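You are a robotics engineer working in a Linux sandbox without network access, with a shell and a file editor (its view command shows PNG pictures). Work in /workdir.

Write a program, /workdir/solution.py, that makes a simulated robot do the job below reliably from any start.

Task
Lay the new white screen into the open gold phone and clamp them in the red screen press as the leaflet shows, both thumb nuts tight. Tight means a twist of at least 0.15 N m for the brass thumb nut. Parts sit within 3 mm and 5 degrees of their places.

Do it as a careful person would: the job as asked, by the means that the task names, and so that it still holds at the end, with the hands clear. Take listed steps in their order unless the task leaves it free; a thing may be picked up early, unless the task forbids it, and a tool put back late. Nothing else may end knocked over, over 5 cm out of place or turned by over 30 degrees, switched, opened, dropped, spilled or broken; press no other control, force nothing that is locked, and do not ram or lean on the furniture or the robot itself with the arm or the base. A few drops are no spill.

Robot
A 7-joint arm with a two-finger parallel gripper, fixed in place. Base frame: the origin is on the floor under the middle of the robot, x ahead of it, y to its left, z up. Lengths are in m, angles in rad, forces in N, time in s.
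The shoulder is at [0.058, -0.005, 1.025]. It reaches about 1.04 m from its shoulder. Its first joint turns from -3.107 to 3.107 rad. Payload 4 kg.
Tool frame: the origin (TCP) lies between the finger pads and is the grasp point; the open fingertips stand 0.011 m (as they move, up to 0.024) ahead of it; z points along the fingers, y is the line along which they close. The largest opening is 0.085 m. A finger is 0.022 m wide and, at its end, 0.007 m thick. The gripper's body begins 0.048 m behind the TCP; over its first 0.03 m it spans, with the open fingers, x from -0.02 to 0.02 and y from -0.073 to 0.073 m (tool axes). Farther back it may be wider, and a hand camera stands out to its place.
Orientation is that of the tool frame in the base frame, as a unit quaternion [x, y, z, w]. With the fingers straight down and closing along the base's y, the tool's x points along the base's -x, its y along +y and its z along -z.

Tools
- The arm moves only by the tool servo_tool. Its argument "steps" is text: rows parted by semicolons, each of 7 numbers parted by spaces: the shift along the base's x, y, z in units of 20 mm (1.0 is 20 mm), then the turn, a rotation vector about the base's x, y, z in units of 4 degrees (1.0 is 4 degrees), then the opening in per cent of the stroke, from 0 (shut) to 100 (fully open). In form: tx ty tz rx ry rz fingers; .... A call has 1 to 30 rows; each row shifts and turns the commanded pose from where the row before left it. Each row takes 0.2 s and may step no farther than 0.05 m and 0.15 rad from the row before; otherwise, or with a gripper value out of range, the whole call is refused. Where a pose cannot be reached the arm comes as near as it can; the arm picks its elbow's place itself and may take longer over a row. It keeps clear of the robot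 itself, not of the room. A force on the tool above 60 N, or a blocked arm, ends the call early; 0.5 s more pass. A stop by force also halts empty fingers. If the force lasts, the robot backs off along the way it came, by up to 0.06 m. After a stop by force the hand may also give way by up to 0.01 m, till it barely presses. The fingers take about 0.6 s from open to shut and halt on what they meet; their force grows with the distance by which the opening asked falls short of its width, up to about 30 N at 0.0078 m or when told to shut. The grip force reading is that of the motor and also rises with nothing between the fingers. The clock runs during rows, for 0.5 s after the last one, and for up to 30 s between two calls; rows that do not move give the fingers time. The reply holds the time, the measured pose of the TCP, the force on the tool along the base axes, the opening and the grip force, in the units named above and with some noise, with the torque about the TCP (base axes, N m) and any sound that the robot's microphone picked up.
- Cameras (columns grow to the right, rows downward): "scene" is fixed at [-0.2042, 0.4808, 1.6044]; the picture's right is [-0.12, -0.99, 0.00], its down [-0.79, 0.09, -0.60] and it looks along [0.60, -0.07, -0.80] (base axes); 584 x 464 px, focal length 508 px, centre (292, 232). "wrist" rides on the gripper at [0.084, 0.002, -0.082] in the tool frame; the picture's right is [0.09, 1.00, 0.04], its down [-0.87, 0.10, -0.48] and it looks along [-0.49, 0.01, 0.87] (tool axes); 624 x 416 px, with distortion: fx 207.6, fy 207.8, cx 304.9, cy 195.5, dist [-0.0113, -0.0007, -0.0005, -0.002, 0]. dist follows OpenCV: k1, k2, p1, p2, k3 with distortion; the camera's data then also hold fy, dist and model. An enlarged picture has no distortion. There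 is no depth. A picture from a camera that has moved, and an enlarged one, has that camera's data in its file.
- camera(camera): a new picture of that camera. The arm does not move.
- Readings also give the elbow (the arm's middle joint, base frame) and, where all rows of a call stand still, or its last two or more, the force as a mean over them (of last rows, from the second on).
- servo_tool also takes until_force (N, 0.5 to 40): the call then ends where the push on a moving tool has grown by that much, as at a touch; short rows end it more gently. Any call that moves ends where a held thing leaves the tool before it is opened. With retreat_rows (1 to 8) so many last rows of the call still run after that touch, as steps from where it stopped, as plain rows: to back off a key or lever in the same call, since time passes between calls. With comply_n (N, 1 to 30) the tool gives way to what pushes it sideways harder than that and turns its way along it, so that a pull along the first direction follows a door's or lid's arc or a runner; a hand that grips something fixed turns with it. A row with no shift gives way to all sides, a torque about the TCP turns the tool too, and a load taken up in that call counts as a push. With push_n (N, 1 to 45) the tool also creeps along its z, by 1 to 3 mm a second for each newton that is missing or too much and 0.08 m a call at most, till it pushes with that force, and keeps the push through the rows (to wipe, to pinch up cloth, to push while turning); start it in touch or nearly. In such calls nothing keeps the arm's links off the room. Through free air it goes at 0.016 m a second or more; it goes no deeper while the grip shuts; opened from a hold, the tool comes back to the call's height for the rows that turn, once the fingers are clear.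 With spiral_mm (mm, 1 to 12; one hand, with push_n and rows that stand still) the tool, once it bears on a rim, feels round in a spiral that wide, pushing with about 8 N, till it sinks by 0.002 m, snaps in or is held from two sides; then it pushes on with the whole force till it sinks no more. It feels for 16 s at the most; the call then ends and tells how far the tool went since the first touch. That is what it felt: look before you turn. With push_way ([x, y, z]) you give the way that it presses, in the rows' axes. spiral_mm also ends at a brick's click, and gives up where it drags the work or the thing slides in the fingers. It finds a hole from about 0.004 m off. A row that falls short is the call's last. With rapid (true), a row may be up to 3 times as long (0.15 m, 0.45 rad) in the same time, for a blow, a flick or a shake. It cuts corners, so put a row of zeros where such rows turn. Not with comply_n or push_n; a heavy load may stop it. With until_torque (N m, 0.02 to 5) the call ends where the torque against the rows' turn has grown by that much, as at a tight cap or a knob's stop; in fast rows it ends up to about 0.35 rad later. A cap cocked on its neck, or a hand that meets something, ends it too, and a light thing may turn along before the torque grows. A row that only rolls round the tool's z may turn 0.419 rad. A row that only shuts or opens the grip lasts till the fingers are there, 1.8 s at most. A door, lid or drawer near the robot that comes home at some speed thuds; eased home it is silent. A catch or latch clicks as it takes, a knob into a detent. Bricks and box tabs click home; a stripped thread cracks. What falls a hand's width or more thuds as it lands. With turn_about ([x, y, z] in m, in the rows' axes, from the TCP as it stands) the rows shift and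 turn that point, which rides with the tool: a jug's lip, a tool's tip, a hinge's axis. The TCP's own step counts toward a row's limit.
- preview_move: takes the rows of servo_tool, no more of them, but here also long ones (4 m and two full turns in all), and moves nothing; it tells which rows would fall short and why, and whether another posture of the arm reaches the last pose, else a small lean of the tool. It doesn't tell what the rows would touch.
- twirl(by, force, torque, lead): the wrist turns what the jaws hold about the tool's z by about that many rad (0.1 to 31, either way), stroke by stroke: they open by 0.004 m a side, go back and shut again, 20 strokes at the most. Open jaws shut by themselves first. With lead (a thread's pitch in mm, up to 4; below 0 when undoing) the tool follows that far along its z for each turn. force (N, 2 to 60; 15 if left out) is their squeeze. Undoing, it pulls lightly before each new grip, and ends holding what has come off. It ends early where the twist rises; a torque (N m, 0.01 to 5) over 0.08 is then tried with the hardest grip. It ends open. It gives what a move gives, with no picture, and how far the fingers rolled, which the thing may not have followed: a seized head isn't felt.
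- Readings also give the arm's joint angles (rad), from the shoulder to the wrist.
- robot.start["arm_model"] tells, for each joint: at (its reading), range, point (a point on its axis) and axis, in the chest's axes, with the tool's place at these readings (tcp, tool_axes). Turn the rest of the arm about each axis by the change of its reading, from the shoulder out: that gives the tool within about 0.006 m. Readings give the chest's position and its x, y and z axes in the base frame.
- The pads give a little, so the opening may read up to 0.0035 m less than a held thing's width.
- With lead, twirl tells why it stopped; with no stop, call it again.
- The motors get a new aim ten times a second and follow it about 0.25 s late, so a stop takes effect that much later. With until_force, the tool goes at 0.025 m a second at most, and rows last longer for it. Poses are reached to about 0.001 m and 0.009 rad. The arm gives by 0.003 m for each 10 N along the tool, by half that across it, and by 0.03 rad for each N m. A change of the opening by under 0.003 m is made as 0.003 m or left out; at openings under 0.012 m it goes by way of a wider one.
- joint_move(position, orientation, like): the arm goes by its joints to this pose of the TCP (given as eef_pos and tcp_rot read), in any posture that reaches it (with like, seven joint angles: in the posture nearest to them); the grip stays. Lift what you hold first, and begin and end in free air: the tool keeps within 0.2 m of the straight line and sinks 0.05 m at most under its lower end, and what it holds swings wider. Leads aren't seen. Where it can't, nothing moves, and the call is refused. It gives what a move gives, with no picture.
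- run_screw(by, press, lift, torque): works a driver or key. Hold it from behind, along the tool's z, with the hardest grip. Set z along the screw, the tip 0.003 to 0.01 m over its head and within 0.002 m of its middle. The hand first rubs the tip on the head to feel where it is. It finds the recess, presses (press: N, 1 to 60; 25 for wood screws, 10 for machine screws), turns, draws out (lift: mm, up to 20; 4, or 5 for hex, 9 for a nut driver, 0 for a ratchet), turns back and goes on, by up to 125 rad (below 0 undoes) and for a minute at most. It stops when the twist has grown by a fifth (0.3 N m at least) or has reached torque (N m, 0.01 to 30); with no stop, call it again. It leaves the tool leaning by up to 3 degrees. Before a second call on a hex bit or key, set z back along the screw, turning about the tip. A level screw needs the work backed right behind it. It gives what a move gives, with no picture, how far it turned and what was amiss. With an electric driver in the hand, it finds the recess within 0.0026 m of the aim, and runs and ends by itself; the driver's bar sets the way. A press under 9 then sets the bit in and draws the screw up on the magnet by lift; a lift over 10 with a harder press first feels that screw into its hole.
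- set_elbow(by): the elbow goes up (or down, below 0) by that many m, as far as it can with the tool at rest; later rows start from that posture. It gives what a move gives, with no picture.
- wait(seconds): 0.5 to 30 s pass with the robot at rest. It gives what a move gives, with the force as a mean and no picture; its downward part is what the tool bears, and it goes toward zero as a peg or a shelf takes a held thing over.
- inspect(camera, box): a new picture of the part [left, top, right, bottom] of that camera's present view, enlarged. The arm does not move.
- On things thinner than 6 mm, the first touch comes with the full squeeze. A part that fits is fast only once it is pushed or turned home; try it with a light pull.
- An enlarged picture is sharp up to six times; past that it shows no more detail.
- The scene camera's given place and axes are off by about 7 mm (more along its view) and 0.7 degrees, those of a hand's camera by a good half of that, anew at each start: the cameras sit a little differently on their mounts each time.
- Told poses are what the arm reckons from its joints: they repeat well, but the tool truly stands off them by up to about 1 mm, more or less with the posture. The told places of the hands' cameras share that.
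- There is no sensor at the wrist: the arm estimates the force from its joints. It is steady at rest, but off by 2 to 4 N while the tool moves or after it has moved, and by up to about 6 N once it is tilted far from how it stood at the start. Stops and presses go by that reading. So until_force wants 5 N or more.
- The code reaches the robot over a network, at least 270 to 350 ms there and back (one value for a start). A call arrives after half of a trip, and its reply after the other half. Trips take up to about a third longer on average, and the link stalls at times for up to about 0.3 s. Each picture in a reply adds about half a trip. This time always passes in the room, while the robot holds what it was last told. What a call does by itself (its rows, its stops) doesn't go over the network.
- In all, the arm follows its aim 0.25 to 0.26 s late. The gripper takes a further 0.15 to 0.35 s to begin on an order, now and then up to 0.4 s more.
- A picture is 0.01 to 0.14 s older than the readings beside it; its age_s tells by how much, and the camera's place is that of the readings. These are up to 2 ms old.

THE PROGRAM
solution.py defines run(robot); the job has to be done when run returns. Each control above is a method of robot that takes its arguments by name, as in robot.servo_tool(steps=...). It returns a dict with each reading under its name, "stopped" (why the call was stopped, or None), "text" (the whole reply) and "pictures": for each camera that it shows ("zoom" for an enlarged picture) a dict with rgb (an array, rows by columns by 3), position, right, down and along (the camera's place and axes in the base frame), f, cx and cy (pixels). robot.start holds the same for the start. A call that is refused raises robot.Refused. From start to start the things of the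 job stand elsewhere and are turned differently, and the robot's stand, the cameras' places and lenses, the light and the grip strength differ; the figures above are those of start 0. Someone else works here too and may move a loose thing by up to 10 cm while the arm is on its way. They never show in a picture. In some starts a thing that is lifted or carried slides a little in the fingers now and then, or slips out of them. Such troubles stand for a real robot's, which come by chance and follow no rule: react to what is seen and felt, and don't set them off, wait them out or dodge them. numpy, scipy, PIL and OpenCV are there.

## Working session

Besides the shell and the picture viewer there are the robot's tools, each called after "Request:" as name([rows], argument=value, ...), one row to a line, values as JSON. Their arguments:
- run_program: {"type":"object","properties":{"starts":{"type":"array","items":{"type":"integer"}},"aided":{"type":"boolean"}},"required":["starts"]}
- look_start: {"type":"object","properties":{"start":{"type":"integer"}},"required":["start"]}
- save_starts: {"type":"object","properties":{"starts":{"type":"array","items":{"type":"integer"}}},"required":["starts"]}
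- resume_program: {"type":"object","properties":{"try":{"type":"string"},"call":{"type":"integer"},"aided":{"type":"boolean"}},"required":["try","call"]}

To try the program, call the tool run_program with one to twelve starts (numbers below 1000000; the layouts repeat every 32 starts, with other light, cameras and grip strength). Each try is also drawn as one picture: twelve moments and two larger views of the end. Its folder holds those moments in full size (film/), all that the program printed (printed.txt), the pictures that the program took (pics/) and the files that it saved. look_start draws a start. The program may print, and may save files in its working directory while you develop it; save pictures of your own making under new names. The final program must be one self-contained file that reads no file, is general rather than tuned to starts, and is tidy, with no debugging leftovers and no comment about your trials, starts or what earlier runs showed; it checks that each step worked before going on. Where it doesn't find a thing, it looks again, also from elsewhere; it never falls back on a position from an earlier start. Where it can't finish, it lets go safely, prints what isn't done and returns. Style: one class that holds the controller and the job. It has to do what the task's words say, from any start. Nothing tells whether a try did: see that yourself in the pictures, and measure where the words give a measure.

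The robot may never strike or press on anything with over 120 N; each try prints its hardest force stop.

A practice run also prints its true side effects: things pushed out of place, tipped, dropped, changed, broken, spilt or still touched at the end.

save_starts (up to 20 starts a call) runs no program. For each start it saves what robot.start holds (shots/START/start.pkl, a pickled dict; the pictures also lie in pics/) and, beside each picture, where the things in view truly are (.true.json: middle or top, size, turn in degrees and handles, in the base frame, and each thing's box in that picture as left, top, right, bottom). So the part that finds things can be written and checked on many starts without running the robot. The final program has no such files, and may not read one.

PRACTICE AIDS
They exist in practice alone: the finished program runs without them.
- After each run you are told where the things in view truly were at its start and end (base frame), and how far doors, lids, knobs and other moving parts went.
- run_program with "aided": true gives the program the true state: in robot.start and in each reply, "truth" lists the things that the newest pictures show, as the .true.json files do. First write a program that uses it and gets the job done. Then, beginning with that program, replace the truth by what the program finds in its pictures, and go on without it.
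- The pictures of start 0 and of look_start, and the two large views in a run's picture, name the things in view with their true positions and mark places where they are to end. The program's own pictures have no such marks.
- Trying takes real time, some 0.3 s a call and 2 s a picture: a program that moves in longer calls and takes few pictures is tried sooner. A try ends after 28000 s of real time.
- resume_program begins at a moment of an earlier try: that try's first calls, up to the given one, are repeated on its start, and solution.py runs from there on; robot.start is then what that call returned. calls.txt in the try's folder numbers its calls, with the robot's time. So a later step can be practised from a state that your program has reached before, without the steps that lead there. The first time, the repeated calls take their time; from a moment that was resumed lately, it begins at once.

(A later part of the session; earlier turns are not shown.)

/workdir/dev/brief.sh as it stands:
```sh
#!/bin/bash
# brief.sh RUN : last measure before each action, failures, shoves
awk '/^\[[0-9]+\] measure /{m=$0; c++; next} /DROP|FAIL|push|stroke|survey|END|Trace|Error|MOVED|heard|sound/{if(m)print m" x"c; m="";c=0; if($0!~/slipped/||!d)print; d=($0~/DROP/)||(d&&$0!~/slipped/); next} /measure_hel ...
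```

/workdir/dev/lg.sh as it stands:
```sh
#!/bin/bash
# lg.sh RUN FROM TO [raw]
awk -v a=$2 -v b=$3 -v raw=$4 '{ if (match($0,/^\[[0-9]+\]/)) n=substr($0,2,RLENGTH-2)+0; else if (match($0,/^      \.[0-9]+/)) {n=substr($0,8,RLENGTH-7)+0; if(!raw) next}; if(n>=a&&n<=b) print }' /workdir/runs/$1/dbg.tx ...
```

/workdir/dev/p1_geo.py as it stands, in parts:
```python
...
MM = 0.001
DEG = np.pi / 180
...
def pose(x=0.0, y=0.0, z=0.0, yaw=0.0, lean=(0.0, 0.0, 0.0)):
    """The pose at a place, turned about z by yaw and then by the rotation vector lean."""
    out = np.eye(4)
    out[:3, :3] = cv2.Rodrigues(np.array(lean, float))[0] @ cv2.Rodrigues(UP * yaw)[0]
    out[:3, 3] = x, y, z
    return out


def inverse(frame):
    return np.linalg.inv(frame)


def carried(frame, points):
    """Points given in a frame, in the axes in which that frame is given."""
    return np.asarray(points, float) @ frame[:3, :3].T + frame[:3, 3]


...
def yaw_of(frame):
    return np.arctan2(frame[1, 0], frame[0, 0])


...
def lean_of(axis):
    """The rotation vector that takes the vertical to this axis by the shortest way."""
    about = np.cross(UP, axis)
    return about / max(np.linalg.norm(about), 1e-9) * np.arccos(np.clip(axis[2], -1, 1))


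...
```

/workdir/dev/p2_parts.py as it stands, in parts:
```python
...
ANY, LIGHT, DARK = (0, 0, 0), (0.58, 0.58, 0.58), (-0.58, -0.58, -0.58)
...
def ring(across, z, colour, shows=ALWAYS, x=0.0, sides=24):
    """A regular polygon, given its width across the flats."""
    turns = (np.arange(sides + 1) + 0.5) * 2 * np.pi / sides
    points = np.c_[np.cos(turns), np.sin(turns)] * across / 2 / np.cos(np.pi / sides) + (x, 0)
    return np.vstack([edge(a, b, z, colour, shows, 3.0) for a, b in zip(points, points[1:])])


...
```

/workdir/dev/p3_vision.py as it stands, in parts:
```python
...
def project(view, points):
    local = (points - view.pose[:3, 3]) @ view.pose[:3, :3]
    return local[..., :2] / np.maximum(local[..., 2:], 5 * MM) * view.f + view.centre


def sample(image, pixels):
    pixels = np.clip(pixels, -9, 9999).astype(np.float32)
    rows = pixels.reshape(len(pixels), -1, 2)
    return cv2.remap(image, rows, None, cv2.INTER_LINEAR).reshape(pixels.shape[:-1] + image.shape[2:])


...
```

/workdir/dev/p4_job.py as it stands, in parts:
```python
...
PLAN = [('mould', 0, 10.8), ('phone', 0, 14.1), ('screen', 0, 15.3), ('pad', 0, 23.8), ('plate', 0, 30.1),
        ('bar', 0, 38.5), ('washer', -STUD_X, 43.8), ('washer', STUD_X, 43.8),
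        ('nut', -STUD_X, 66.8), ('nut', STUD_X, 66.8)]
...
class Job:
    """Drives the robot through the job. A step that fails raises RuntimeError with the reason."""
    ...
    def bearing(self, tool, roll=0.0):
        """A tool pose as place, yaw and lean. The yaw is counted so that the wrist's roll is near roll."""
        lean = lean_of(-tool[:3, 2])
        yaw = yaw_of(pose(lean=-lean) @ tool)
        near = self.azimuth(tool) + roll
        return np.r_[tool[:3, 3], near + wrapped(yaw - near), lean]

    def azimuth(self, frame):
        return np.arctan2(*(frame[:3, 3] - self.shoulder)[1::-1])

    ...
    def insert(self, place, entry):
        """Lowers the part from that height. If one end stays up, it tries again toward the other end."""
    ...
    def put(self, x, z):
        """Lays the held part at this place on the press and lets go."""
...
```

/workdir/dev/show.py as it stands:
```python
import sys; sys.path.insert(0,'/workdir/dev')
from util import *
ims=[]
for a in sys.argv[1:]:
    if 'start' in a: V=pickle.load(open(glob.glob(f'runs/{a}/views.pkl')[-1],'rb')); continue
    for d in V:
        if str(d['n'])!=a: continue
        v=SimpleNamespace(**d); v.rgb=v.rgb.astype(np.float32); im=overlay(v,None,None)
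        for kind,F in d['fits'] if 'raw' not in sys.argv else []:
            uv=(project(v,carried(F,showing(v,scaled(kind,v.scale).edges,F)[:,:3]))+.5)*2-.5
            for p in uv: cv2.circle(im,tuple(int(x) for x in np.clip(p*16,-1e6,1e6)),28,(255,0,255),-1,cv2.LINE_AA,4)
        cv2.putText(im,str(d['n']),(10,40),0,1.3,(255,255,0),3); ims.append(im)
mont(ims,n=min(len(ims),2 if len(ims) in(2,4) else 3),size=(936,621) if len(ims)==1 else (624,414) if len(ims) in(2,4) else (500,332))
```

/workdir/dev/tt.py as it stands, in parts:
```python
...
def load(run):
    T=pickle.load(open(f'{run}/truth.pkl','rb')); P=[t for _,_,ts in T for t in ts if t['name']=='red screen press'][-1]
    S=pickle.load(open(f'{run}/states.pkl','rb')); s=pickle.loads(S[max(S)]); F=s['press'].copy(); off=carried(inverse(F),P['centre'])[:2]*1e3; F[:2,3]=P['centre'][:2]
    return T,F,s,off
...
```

```bash
cd /workdir; dev/brief.sh 036_start18; dev/brief.sh 036_start19
```

```text
[27] S  [31] mould [-152 -28 4 -0 -0 90] q1.00 x2
[37] DROP mould [-95 -17 79 -0 0 56] [46] S  [54] survey ('mould',)  [56] None x1 [62] S  [70] survey ('mould',)  [72] None x1 [78] S  [86] survey ('mould',)  [88] None x1 [94] S  [102] survey ('mould',)  [104] None x1 [110] S  [118] survey ('mould',)  [120] None x1 [126] S  [134] survey ('mould',)  [136] None x1 [142] S  [150] survey ('mould',)  [150] FAIL approach it could not be measured [158] S  [166] survey ('mould',)  [168] None x1 [174] S  [182] survey ('mould',)  [184] None x1 [190] S  [198] survey ('mould',)  [200] None x1 [206] S  [214] survey ('mould',)  [216] None x1 [222] S  [230] survey ('mould',)  [232] None x1 [238] S  [246] survey ('mould',)  [248] None x1 [254] S  [262] survey ('mould',)  [262] FAIL approach it could not be measured [270] S  [278] survey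 ('mould',)  [280] None x1 [286] S  [294] survey ('mould',)  [296] None x1 [302] S  [310] survey ('mould',)  [312] None x1 [318] S  [326] survey ('mould',)  [328] None x1 [334] S  [342] survey ('mould',)  [344] None x1 [350] S  [358] survey ('mould',)  [360] None x1 [366] S  [374] survey ('mould',)  [374] FAIL approach it could not be measured [382] S  [390] survey ('mould',)  [392] None x1 [398] S  [406] survey ('mould',)  [408] None x1 [414] S  [422] survey ('mould',)  [424] None x1 [430] S  [438] survey ('mould',)  [440] None x1 [446] S  [454] survey ('mould',)  [456] None x1 [462] S  [470] survey ('mould',)  [472] None x1 [478] S  [486] survey ('mould',)  [486] FAIL approach it could not be measured [494] S  [502] survey ('mould',)  [504] None x1 [510] S  [518] survey ('mould',)  [520] None x1 [526] S  [534] survey ('mould',)  [536] None x1 [542] S  [550] survey ('mould',)  [552] None x1 [558] S  [566] survey ('mould',)  [568] None x1 [574] S  [582] survey ('mould',)  [584] None x1 [590] S  [598] survey ('mould',)  [598] FAIL approach it could not be measured [606] S  [614] survey ('mould',)  [616] None x1 [622] S  [630] survey ('mould',)  [632] None x1 [638] S  [646] survey ('mould',)  [648] None x1 [654] S  [662] survey ('mould',)  [664] None x1 [670] S  [678] survey ('mould',)  [680] None x1 [686] S  [694] survey ('mould',)  [696] None x1 [702] S  [710] survey ('mould',)  [710] FAIL approach it could not be measured [718] S  [726] survey ('mould',)  [728] None x1 [734] S  [742] survey ('mould',)  [744] None x1 [750] S  [758] survey ('mould',)  [760] None x1 [766] S  [774] survey ('mould',)  [776] None x1 [782] S  [790] survey ('mould',)  [792] None x1 [798] S  [806] survey ('mould',)  [808] None x1 [814] S  [822] survey ('mould',)  [822] FAIL approach it could not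 be measured [830] S  [838] survey ('mould',)  [840] None x1 [846] S  [854] survey ('mould',)  [856] None x1 [862] S  [870] survey ('mould',)  [872] None x1 [878] S  [886] survey ('mould',)  [888] None x1 [894] S  [902] survey ('mould',)  [904] None x1 [910] S  [918] survey ('mould',)  [920] None x1 [926] S  [934] survey ('mould',)  [934] FAIL approach it could not be measured [942] S  [950] survey ('mould',)  [952] None x1 [958] S  [966] survey ('mould',)  [968] None x1 [974] S  [982] survey ('mould',)  [984] None x1 [990] S  [998] survey ('mould',)  [1000] None x1 [1006] S  [1014] survey ('mould',)  [1016] None x1 [1022] S  [1030] survey ('mould',)  [1032] None x1 [1038] S  [1046] survey ('mould',)  [1046] FAIL approach it could not be measured [1051] END 5163 cpu 2916
[27] S  [31] mould [-154 -30 2 -0 0 90] q0.99 x2
[37] DROP mould [-19 -25 87 0 0 11] [46] S  [54] survey ('mould',)  [59] mould [-12 -25 13 -1 0 -172] q0.95 x2 [64] FAIL move it slipped from the fingers [70] mould [-12 -24 13 -1 0 -172] q0.98 x2 [88] mould [-0 0 10 -0 0 -179] q0.95 x1 [92] phone [232 -15 -0 0 -0 88] q1.00 x2
[98] DROP phone [212 -74 31 0 -0 81] [107] S  [111] phone [209 -75 -1 -1 -11 80] q1.00 x2 [113] FAIL pick the fingers do not get round it [119] phone [209 -74 -1 -1 -11 80] q0.98 x2 [121] FAIL pick the fingers do not get round it [127] phone [208 -76 -0 -1 -11 80] q0.98 x2 [129] FAIL pick the fingers do not get round it [135] phone [209 -74 -1 -1 -11 80] q0.96 x2 [140] push [253 -82 1 0 0 80] by [-31 5 0] [144] phone [198 -74 -3 0 -6 80] q0.95 x2 [149] push [242 -82 -2 0 0 -10] by [-31 5 0] [153] phone [198 -74 -2 0 -6 80] q0.95 x2 [158] push [211 4 -4 0 0 80] by [-20 -23 0] [162] phone [196 -93 -3 1 -6 85] q0.96 x2 [164] FAIL pick the fingers do not get round it [170] phone [196 -94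 -2 1 -5 85] q0.98 x2
[176] DROP phone [81 -67 31 -5 5 35] [185] S  [189] phone [79 -70 8 -0 -0 34] q1.00 x2 [197] mould [-0 0 11 -0 0 -179] q1.00 x1 [207] phone [-0 0 14 -0 -0 0] q1.00 x1 [211] screen [-319 -33 -4 -0 0 77] q0.98 x2
[217] DROP screen [-290 -75 16 0 0 69] [226] S  [230] screen [-292 -76 -1 -0 -7 69] q0.96 x2
[236] DROP screen [-57 -14 81 -2 2 14] [245] S  [249] screen [-91 -68 7 5 -10 19] q0.99 x2 [257] phone [-0 0 14 0 -0 0] q0.98 x1 [267] screen [-0 0 15 0 0 0] q1.00 x1  .270 servo_tool {'push_n': 8} t676 p[447 362 811] F[-0.3, 0.1, 6] M[0.12, -0.09, -0.14] w11 g0 j7 [0.346, 0.9 [271] stroke [-0 0 16 0 0 0] by [0 -0 0] [272] screen [-0 0 16 0 0 0] q1.00 x1 [276] pad [139 -27 0 -0 0 90] q0.83 x2 [278] FAIL pick the fingers do not get round it [284] pad [139 -29 1 -0 0 90] q1.00 x2 [286] FAIL pick the fingers do not get round it [292] pad [139 -29 0 0 0 90] q1.00 x2 [297] push [139 49 -2 0 0 0] by [0 -32 0] [301] pad [137 -57 0 -0 0 90] q0.92 x2
[306] DROP pad [17 -6 85 0 -0 10] [315] S  [319] pad [13 -4 24 -0 -0 -171] q0.85 x2 [326] screen [-0 0 16 0 0 -179] q0.90 x1 [336] pad [-0 -0 24 0 0 179] q0.95 x1 [340] plate [-238 -32 -1 0 0 85] q0.99 x2
[346] DROP plate [-181 -24 51 -0 -0 65] [355] S  [359] plate [-176 -22 -1 -0 0 63] q1.00 x2
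[365] DROP plate [-158 -19 84 0 0 56] [374] S  [378] plate [-146 -16 1 0 -6 54] q1.00 x2 [394] plate [-0 0 30 0 0 -0] q1.00 x1 [398] bar [5 -91 0 0 -0 178] q1.00 x2
[404] DROP bar [-0 0 85 0 0 -180] [413] S  [421] survey ('bar',)  [426] bar [0 0 38 0 0 180] q0.97 x2 [430] washer [342 12 -1 0 -0 38] q1.00 x2
[436] DROP washer [19 -49 45 0 -0 88] [445] S  [449] washer [301 13 -1 0 -0 38] q1.00 x2
[455] DROP washer [58 -49 47 0 0 61] [464] S  [466] None x1 [472] S  [476] washer [50 -70 -5 -17 0 38] q1.00 x2 [493] washer [-87 1 45 -18 -0 38] q0.92 x1 [493] FAIL lay_next it does not lie true [499] washer [-87 0 44 0 0 38] q1.00 x2 [503] washer [12 -67 -8 -0 0 -0] q1.00 x2
[509] DROP washer [87 0 85 -0 -0 -15] [518] S  [526] survey ('washer',)  [530] washer [89 0 45 0 -0 38] q1.00 x2 [532] None x1 [538] S  [542] nut [257 81 -4 -0 0 44] q1.00 x2
[548] DROP nut [-68 -50 58 -0 0 59] [557] S  [561] None x2 [567] S  [573] None x3 [579] S  [581] nut [238 -135 -4 -0 0 56] q1.00 x1 [581] FAIL approach it could not be measured [589] S  [593] nut [-76 -84 -1 -0 -14 -81] q0.82 x2
[599] DROP nut [-87 -0 95 -0 0 -60] [608] S  [612] None x2 [618] S  [626] None x4 [632] S  [632] FAIL approach it could not be measured [640] S  [644] None x2 [650] S  [654] None x2 [660] S  [664] None x2 [670] S  [670] FAIL approach it could not be measured [678] S  [684] None x3 [690] S  [694] nut [238 -135 -4 -0 0 -3] q1.00 x2 [740] FAIL put it does not go down into its place [750] nut [257 82 -4 -0 0 45] q1.00 x2 [799] FAIL put it does not go down into its place [808] nut [257 81 -4 -0 0 44] q1.00 x2 [857] FAIL put it does not go down into its place [866] nut [257 82 -4 -0 0 44] q1.00 x2 [913] FAIL put it does not go down into its place [922] nut [256 81 -4 -0 0 44] q1.00 x2 [969] FAIL put it does not go down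 into its place [978] END 2458 cpu 358
```

```bash
cd /workdir; dev/lg.sh 036_start19 112 121 raw | grep until -B1; dev/lg.sh 036_start19 163 164 raw;  dev/lg.sh 036_start19 277 286 raw | grep until -B1; dev/lg.sh 036_start19 549 694 | grep -v "FAIL\|--" | paste -sd' ' | sed 's/measure //g; s/survey (None,)/S/g; s/\([0-9]\)\.[0-9]\? *\([] ]\)/\1\2/g'; python3 dev/show.py 036_start18 42 44 036_start19 559 561 610 612
```

```text
 .112 t316.6 p[558.5 177. 803.8] F[0.7, -0.1, 1.4] w65.1 g0.1
 .113 {'until_force': 6.0} t319.2 p[561.4 174.2 795. ] F[1.0, -0.7, 3.7] w65.5 g0.0
--
 .120 t332.5 p[573.7 190.7 804.5] F[0.6, -0.6, 1.7] w64.4 g0.0
 .121 {'until_force': 6.0} t334.9 p[572.9 186.9 797.8] F[1.3, -1.3, 4.0] w64.4 g0.2
 .163 t434.6 p[540.3 168.1 803.3] F[0.7, -0.2, 2.0] w64.4 g0.0
 .164 {'until_force': 6.0} t437.4 p[539.7 165.7 791.8] F[-0.1, -0.1, 3.9] w64.8 g0.3
[164] FAIL pick the fingers do not get round it
 .277 t699.9 p[533.3 245.5 797.5] F[1.5, -1.0, 2.1] w65.1 g0.0
 .278 {'until_force': 6.0} t702.2 p[533.8 245.3 789.8] F[1.2, -1.3, 2.0] w65.1 g0.1
--
 .285 t715.4 p[538.7 253.4 798.5] F[1.0, -1.1, 1.0] w65.1 g0.1
 .286 {'until_force': 6.0} t717.5 p[541.2 255.8 792.5] F[2.2, -1.2, 0.3] w64.8 g0.1
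[557] S   nut [ 238 -134 -1 -32 12 176] q1.00   nut [-79 -85 4 3 1 37] q0.76 [559] nut [ 238 -135 -5 -0 0 26] q0.95 [561] None [567] S   nut [-78 -85 3 4 0 39] q0.76   nut [ 238 -134 -0 -4 -8 -123] q1.00 [569] nut [-73 -88 -7 13 -7 41] q0.78 [571] nut [-77 -82 -11 -27 33 140] q0.72 [573] None [579] S   nut [ 238 -134 -0 0 -1 25] q0.98   nut [-80 -84 6 2 1 27] q0.76 [581] nut [ 238 -135 -4 -0 0 56] q1.00 [589] S   nut [ -85 -86 -20 -0 -28 -105] q0.78   nut [ 238 -134 -2 -17 27 116] q1.00 [591] nut [-77 -84 -0 0 -15 -81] q0.82 [593] nut [-76 -84 -1 -0 -14 -81] q0.82 [599] measure_held nut [ -0 -0 7 0 -0 -89] q0.87 w28.7/28 [599] DROP nut [-87 -0 95 -0 0 -60] [608] S   nut [ 237 -136 -8 -11 0 -175] q1.00 [610] nut [ 238 -135 -4 -0 0 56] q1.00 [612] None [618] S   nut [ 238 -134 -1 0 -0 25] q1.00 [620] nut [ 238 -135 -4 -0 0 56] q1.00 [622] nut [ 242 -127 5 -18 32 152] q0.72 [624] nut [ 238 -136 -5 -0 0 56] q1.00 [626] None [632] S   nut [-106 21 5 -32 22 132] q0.73   nut [ 238 -135 -5 -18 -4 -125] q0.97 [640] S   nut [ 237 -135 -6 -23 12 161] q1.00 [642] nut [ 238 -135 -4 -0 0 56] q1.00 [644] None [650] S   nut [ 237 -134 -3 -1 -0 7] q1.00 [652] nut [ 238 -135 -4 -0 0 56] q1.00 [654] None [660] S   nut [ 238 -134 -0 0 -2 25] q0.98 [662] nut [ 238 -135 -4 -0 0 26] q1.00 [664] None [670] S   nut [ 238 -134 -2 -28 12 177] q1.00 [678] S   nut [ 238 -134 -1 0 -0 25] q1.00 [680] nut [ 238 -135 -4 -0 0 26] q1.00 [682] nut [ 240 -132 0 -55 31 175] q0.71 [684] None [690] S   nut [ 238 -135 -3 -1 -0 4] q1.00 [692] nut [ 238 -135 -4 -0 0 -3] q1.00 [694] nut [ 238 -135 -4 -0 0 -3] q1.00
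```

View /workdir/v/a.png

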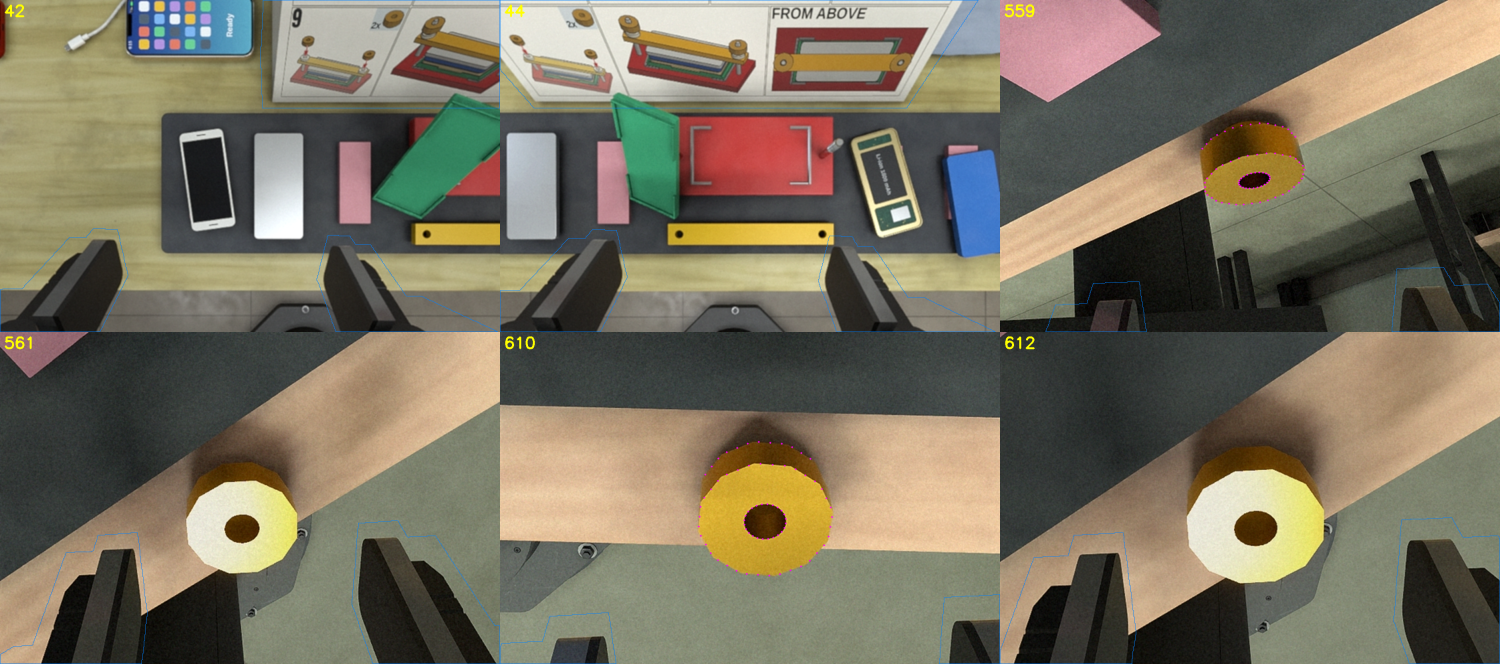

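```bash
cd /workdir; cat > dev/off.py <<'E'
import sys; sys.path.insert(0,'/workdir/dev')
from util import *
exec(compile(open('/workdir/dev/p4_job.py').read(),'p4','exec'))
import time
def job(run,n):
    j=Job.__new__(Job); vars(j).update(dict(blocks=[],expected={},tried=[])); vars(j).update(pickle.loads(pickle.load(open(f'runs/{run}/states.pkl','rb'))[n]))
    b=j.bearing(j.aim); j.reading={'eef_pos':j.aim[:3,3],'tcp_rot':Rotation.from_matrix(j.aim[:3,:3]).as_quat(),'joint angles':[0]*6+[b[3]-j.azimuth(j.aim)],'width':j.opening}
    return j
def rel(j,F):
    L=inverse(j.press)@F; l=lean_of(L[:3,2]); return np.r_[L[:3,3]*1e3,l[:2]/DEG,yaw_of(pose(lean=-l)@L)/DEG].round().astype(int)
def views(run):
    out={}
    for d in pickle.load(open(f'runs/{run}/views.pkl','rb')): out[d['n']]=SimpleNamespace(**d)
    return out
def fl(v): v.rgb=v.rgb.astype(np.float32); return v
E
cat > /tmp/r.py <<'E'
exec(open('/workdir/dev/off.py').read())
V=views('036_start19'); v=fl(V[561]); F=V[559].fits[0][1]; print(sample(v.rgb,project(v,carried(F,ring(20,0,ANY,sides=8)[:,:3]*MM))).round().tolist(),v.rgb.max((0,1)))
class Stop(Exception): pass
for run,n in (('036_start18',37),('036_start19',306),('036_start19',346)):
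    j=job(run,n); r0=j.route
    def route(stops):
        r=r0(stops); print('  ',[tuple(rel(j,p@j.held.pose)[[0,1,2,5]].tolist()) for p in r]); return r
    def mv(*a,**k): raise Stop
    j.route=route; j.move=mv; print(run,n)
    try: j.put(*PLAN[len(j.laid)][1:])
    except Stop: pass
E
python3 /tmp/r.py
```

```text
[[173.0, 171.0, 146.0], [174.0, 171.0, 149.0], [171.0, 170.0, 153.0], [174.0, 174.0, 161.0], [173.0, 171.0, 158.0], [176.0, 175.0, 162.0], [172.0, 170.0, 159.0], [172.0, 173.0, 160.0], [175.0, 173.0, 157.0], [176.0, 175.0, 157.0], [172.0, 172.0, 150.0], [173.0, 173.0, 146.0], [174.0, 172.0, 136.0], [174.0, 172.0, 126.0], [173.0, 171.0, 116.0], [173.0, 169.0, 105.0], [178.0, 174.0, 102.0], [173.0, 168.0, 91.0], [176.0, 174.0, 95.0], [175.0, 173.0, 99.0], [175.0, 173.0, 104.0], [173.0, 172.0, 110.0], [174.0, 172.0, 124.0], [174.0, 171.0, 139.0]] [188. 183. 170.]
036_start18 37
   [(-153, -29, 49, 90), (-134, -25, 79, 79), (-115, -21, 79, 68), (-95, -18, 79, 56), (-76, -14, 80, 45), (-57, -11, 81, 34), (-38, -7, 78, 23), (-19, -4, 80, 11), (0, 0, 80, 0), (0, 0, 37, 0)]
   [(-153, -29, 34, 90), (-143, -25, 64, 84), (-124, -25, 79, 73), (-105, -25, 80, 62), (-86, -25, 80, 51), (-67, -25, 80, 39), (-48, -25, 79, 28), (-29, -25, 79, 17), (-10, -25, 79, 6), (0, -17, 61, 0), (0, 0, 31, 0), (0, 0, 37, 0)]
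   [(-153, -29, 22, 90), (-153, -43, 31, 90), (-143, -50, 61, 84), (-124, -50, 76, 73), (-105, -50, 76, 62), (-86, -50, 80, 51), (-67, -50, 76, 39), (-48, -50, 70, 28), (-29, -50, 40, 17), (-10, -50, 22, 6), (0, -40, 22, 0), (0, -20, 22, 0), (0, 0, 22, 0), (0, 0, 37, 0)]
   [(-153, -29, 22, 90), (-153, -47, 22, 90), (-153, -66, 22, 90), (-143, -75, 22, 84), (-124, -75, 45, 73), (-105, -75, 75, 62), (-86, -75, 75, 51), (-67, -75, 59, 39), (-48, -75, 29, 28), (-29, -75, 26, 17), (-10, -75, 22, 6), (0, -66, 26, 0), (0, -47, 22, 0), (0, -28, 22, 0), (0, -9, 22, 0), (0, 0, 22, 0), (0, 0, 37, 0)]
036_start19 306
   [(137, -57, 48, 90), (122, -49, 78, 80), (106, -42, 86, 69), (90, -35, 87, 59), (75, -28, 87, 48), (59, -21, 84, 37), (42, -15, 83, 27), (26, -9, 85, 16), (9, -3, 85, 5), (0, 0, 70, 0), (0, 0, 51, 0)]
   [(137, -57, 22, 90), (137, -40, 31, 90), (137, -23, 61, 90), (129, -15, 84, 85), (112, -15, 86, 73), (96, -16, 87, 62), (79, -17, 87, 51), (62, -18, 87, 40), (45, -20, 87, 28), (27, -22, 87, 17), (9, -24, 83, 6), (0, -17, 53, 0), (0, 0, 34, 0), (0, 0, 51, 0)]
   [(137, -57, 22, 90), (137, -40, 52, 90), (121, -40, 82, 79), (104, -41, 85, 68), (87, -42, 86, 57), (71, -43, 86, 45), (53, -44, 86, 34), (36, -46, 86, 23), (18, -48, 86, 11), (0, -50, 56, 0), (0, -30, 34, 0), (0, -10, 34, 0), (0, 0, 34, 0), (0, 0, 51, 0)]
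   [(137, -57, 22, 90), (129, -65, 37, 85), (112, -65, 67, 73), (96, -66, 82, 62), (79, -67, 84, 51), (62, -68, 84, 40), (45, -70, 77, 28), (27, -72, 47, 17), (9, -74, 26, 6), (0, -65, 38, 0), (0, -47, 38, 0), (0, -28, 34, 0), (0, -9, 34, 0), (0, 0, 34, 0), (0, 0, 51, 0)]
036_start19 346
   [(-238, -32, 21, 85), (-219, -29, 21, 79), (-200, -27, 21, 72), (-181, -24, 51, 65), (-162, -22, 81, 58), (-143, -19, 81, 51), (-124, -17, 81, 44), (-105, -14, 85, 38), (-86, -12, 85, 31), (-67, -9, 85, 24), (-48, -6, 85, 17), (-29, -4, 84, 10), (-10, -1, 82, 3), (0, 0, 79, 0), (0, 0, 58, 0)]
   [(-238, -32, 21, 85), (-229, -25, 21, 82), (-210, -25, 21, 75), (-191, -25, 36, 68), (-172, -25, 66, 62), (-153, -25, 81, 55), (-134, -25, 84, 48), (-115, -25, 85, 41), (-95, -25, 83, 34), (-76, -25, 83, 27), (-57, -25, 85, 21), (-38, -25, 84, 14), (-19, -25, 84, 7), (0, -25, 78, 0), (0, -8, 48, 0), (0, 0, 47, 0), (0, 0, 58, 0)]
   [(-238, -32, 21, 85), (-238, -50, 21, 85), (-219, -50, 21, 79), (-200, -50, 21, 72), (-181, -50, 51, 65), (-162, -50, 81, 58), (-143, -50, 82, 51), (-124, -50, 82, 44), (-105, -50, 84, 38), (-86, -50, 84, 31), (-67, -50, 76, 24), (-48, -50, 47, 17), (-29, -50, 47, 10), (-10, -50, 46, 3), (0, -40, 46, 0), (0, -20, 46, 0), (0, 0, 47, 0), (0, 0, 58, 0)]
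   [(-238, -32, 21, 85), (-238, -49, 21, 85), (-238, -66, 21, 85), (-229, -75, 21, 82), (-210, -75, 21, 75), (-191, -75, 21, 68), (-172, -75, 21, 62), (-153, -75, 48, 55), (-134, -75, 78, 48), (-115, -75, 83, 41), (-95, -75, 68, 34), (-76, -75, 44, 27), (-57, -75, 44, 21), (-38, -75, 43, 14), (-19, -75, 41, 7), (0, -75, 44, 0), (0, -56, 46, 0), (0, -37, 46, 0), (0, -19, 46, 0), (0, 0, 47, 0), (0, 0, 58, 0)]
```

```bash
cd /workdir; python3 dev/show.py 036_start19 569 593 599 493; python3 - <<'E'
import pickle
T=pickle.load(open('runs/036_start19/truth.pkl','rb'))
for n,_,ts in T:
    if n in (592,700,978):
        for t in ts:
            if 'nut' in t['name']: print(n,{k:v for k,v in t.items() if k not in('name','box','boxes')})
E
```

```text
592 {'centre': [0.549, 0.106, 0.76], 'size': [0.03, 0.03, 0.015], 'yaw': 33.0, 'tilt': 0, 'foot_top_z': [0.752, 0.767]}
592 {'centre': [0.336, 0.342, 0.768], 'size': [0.03, 0.03, 0.015], 'yaw': 75.0, 'tilt': 165, 'foot_top_z': [0.756, 0.781]}
700 {'centre': [0.548, 0.106, 0.777], 'size': [0.03, 0.03, 0.015], 'yaw': 40.0, 'tilt': 0, 'foot_top_z': [0.77, 0.785]}
700 {'centre': [0.379, 0.416, 0.83], 'size': [0.03, 0.03, 0.015], 'yaw': 113.0, 'tilt': 180, 'foot_top_z': [0.823, 0.838]}
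978 {'centre': [0.7, 0.262, 0.76], 'size': [0.03, 0.03, 0.015], 'yaw': 52.0, 'tilt': 0, 'foot_top_z': [0.752, 0.767]}
978 {'centre': [0.379, 0.416, 0.83], 'size': [0.03, 0.03, 0.015], 'yaw': 101.0, 'tilt': 180, 'foot_top_z': [0.823, 0.838]}
```

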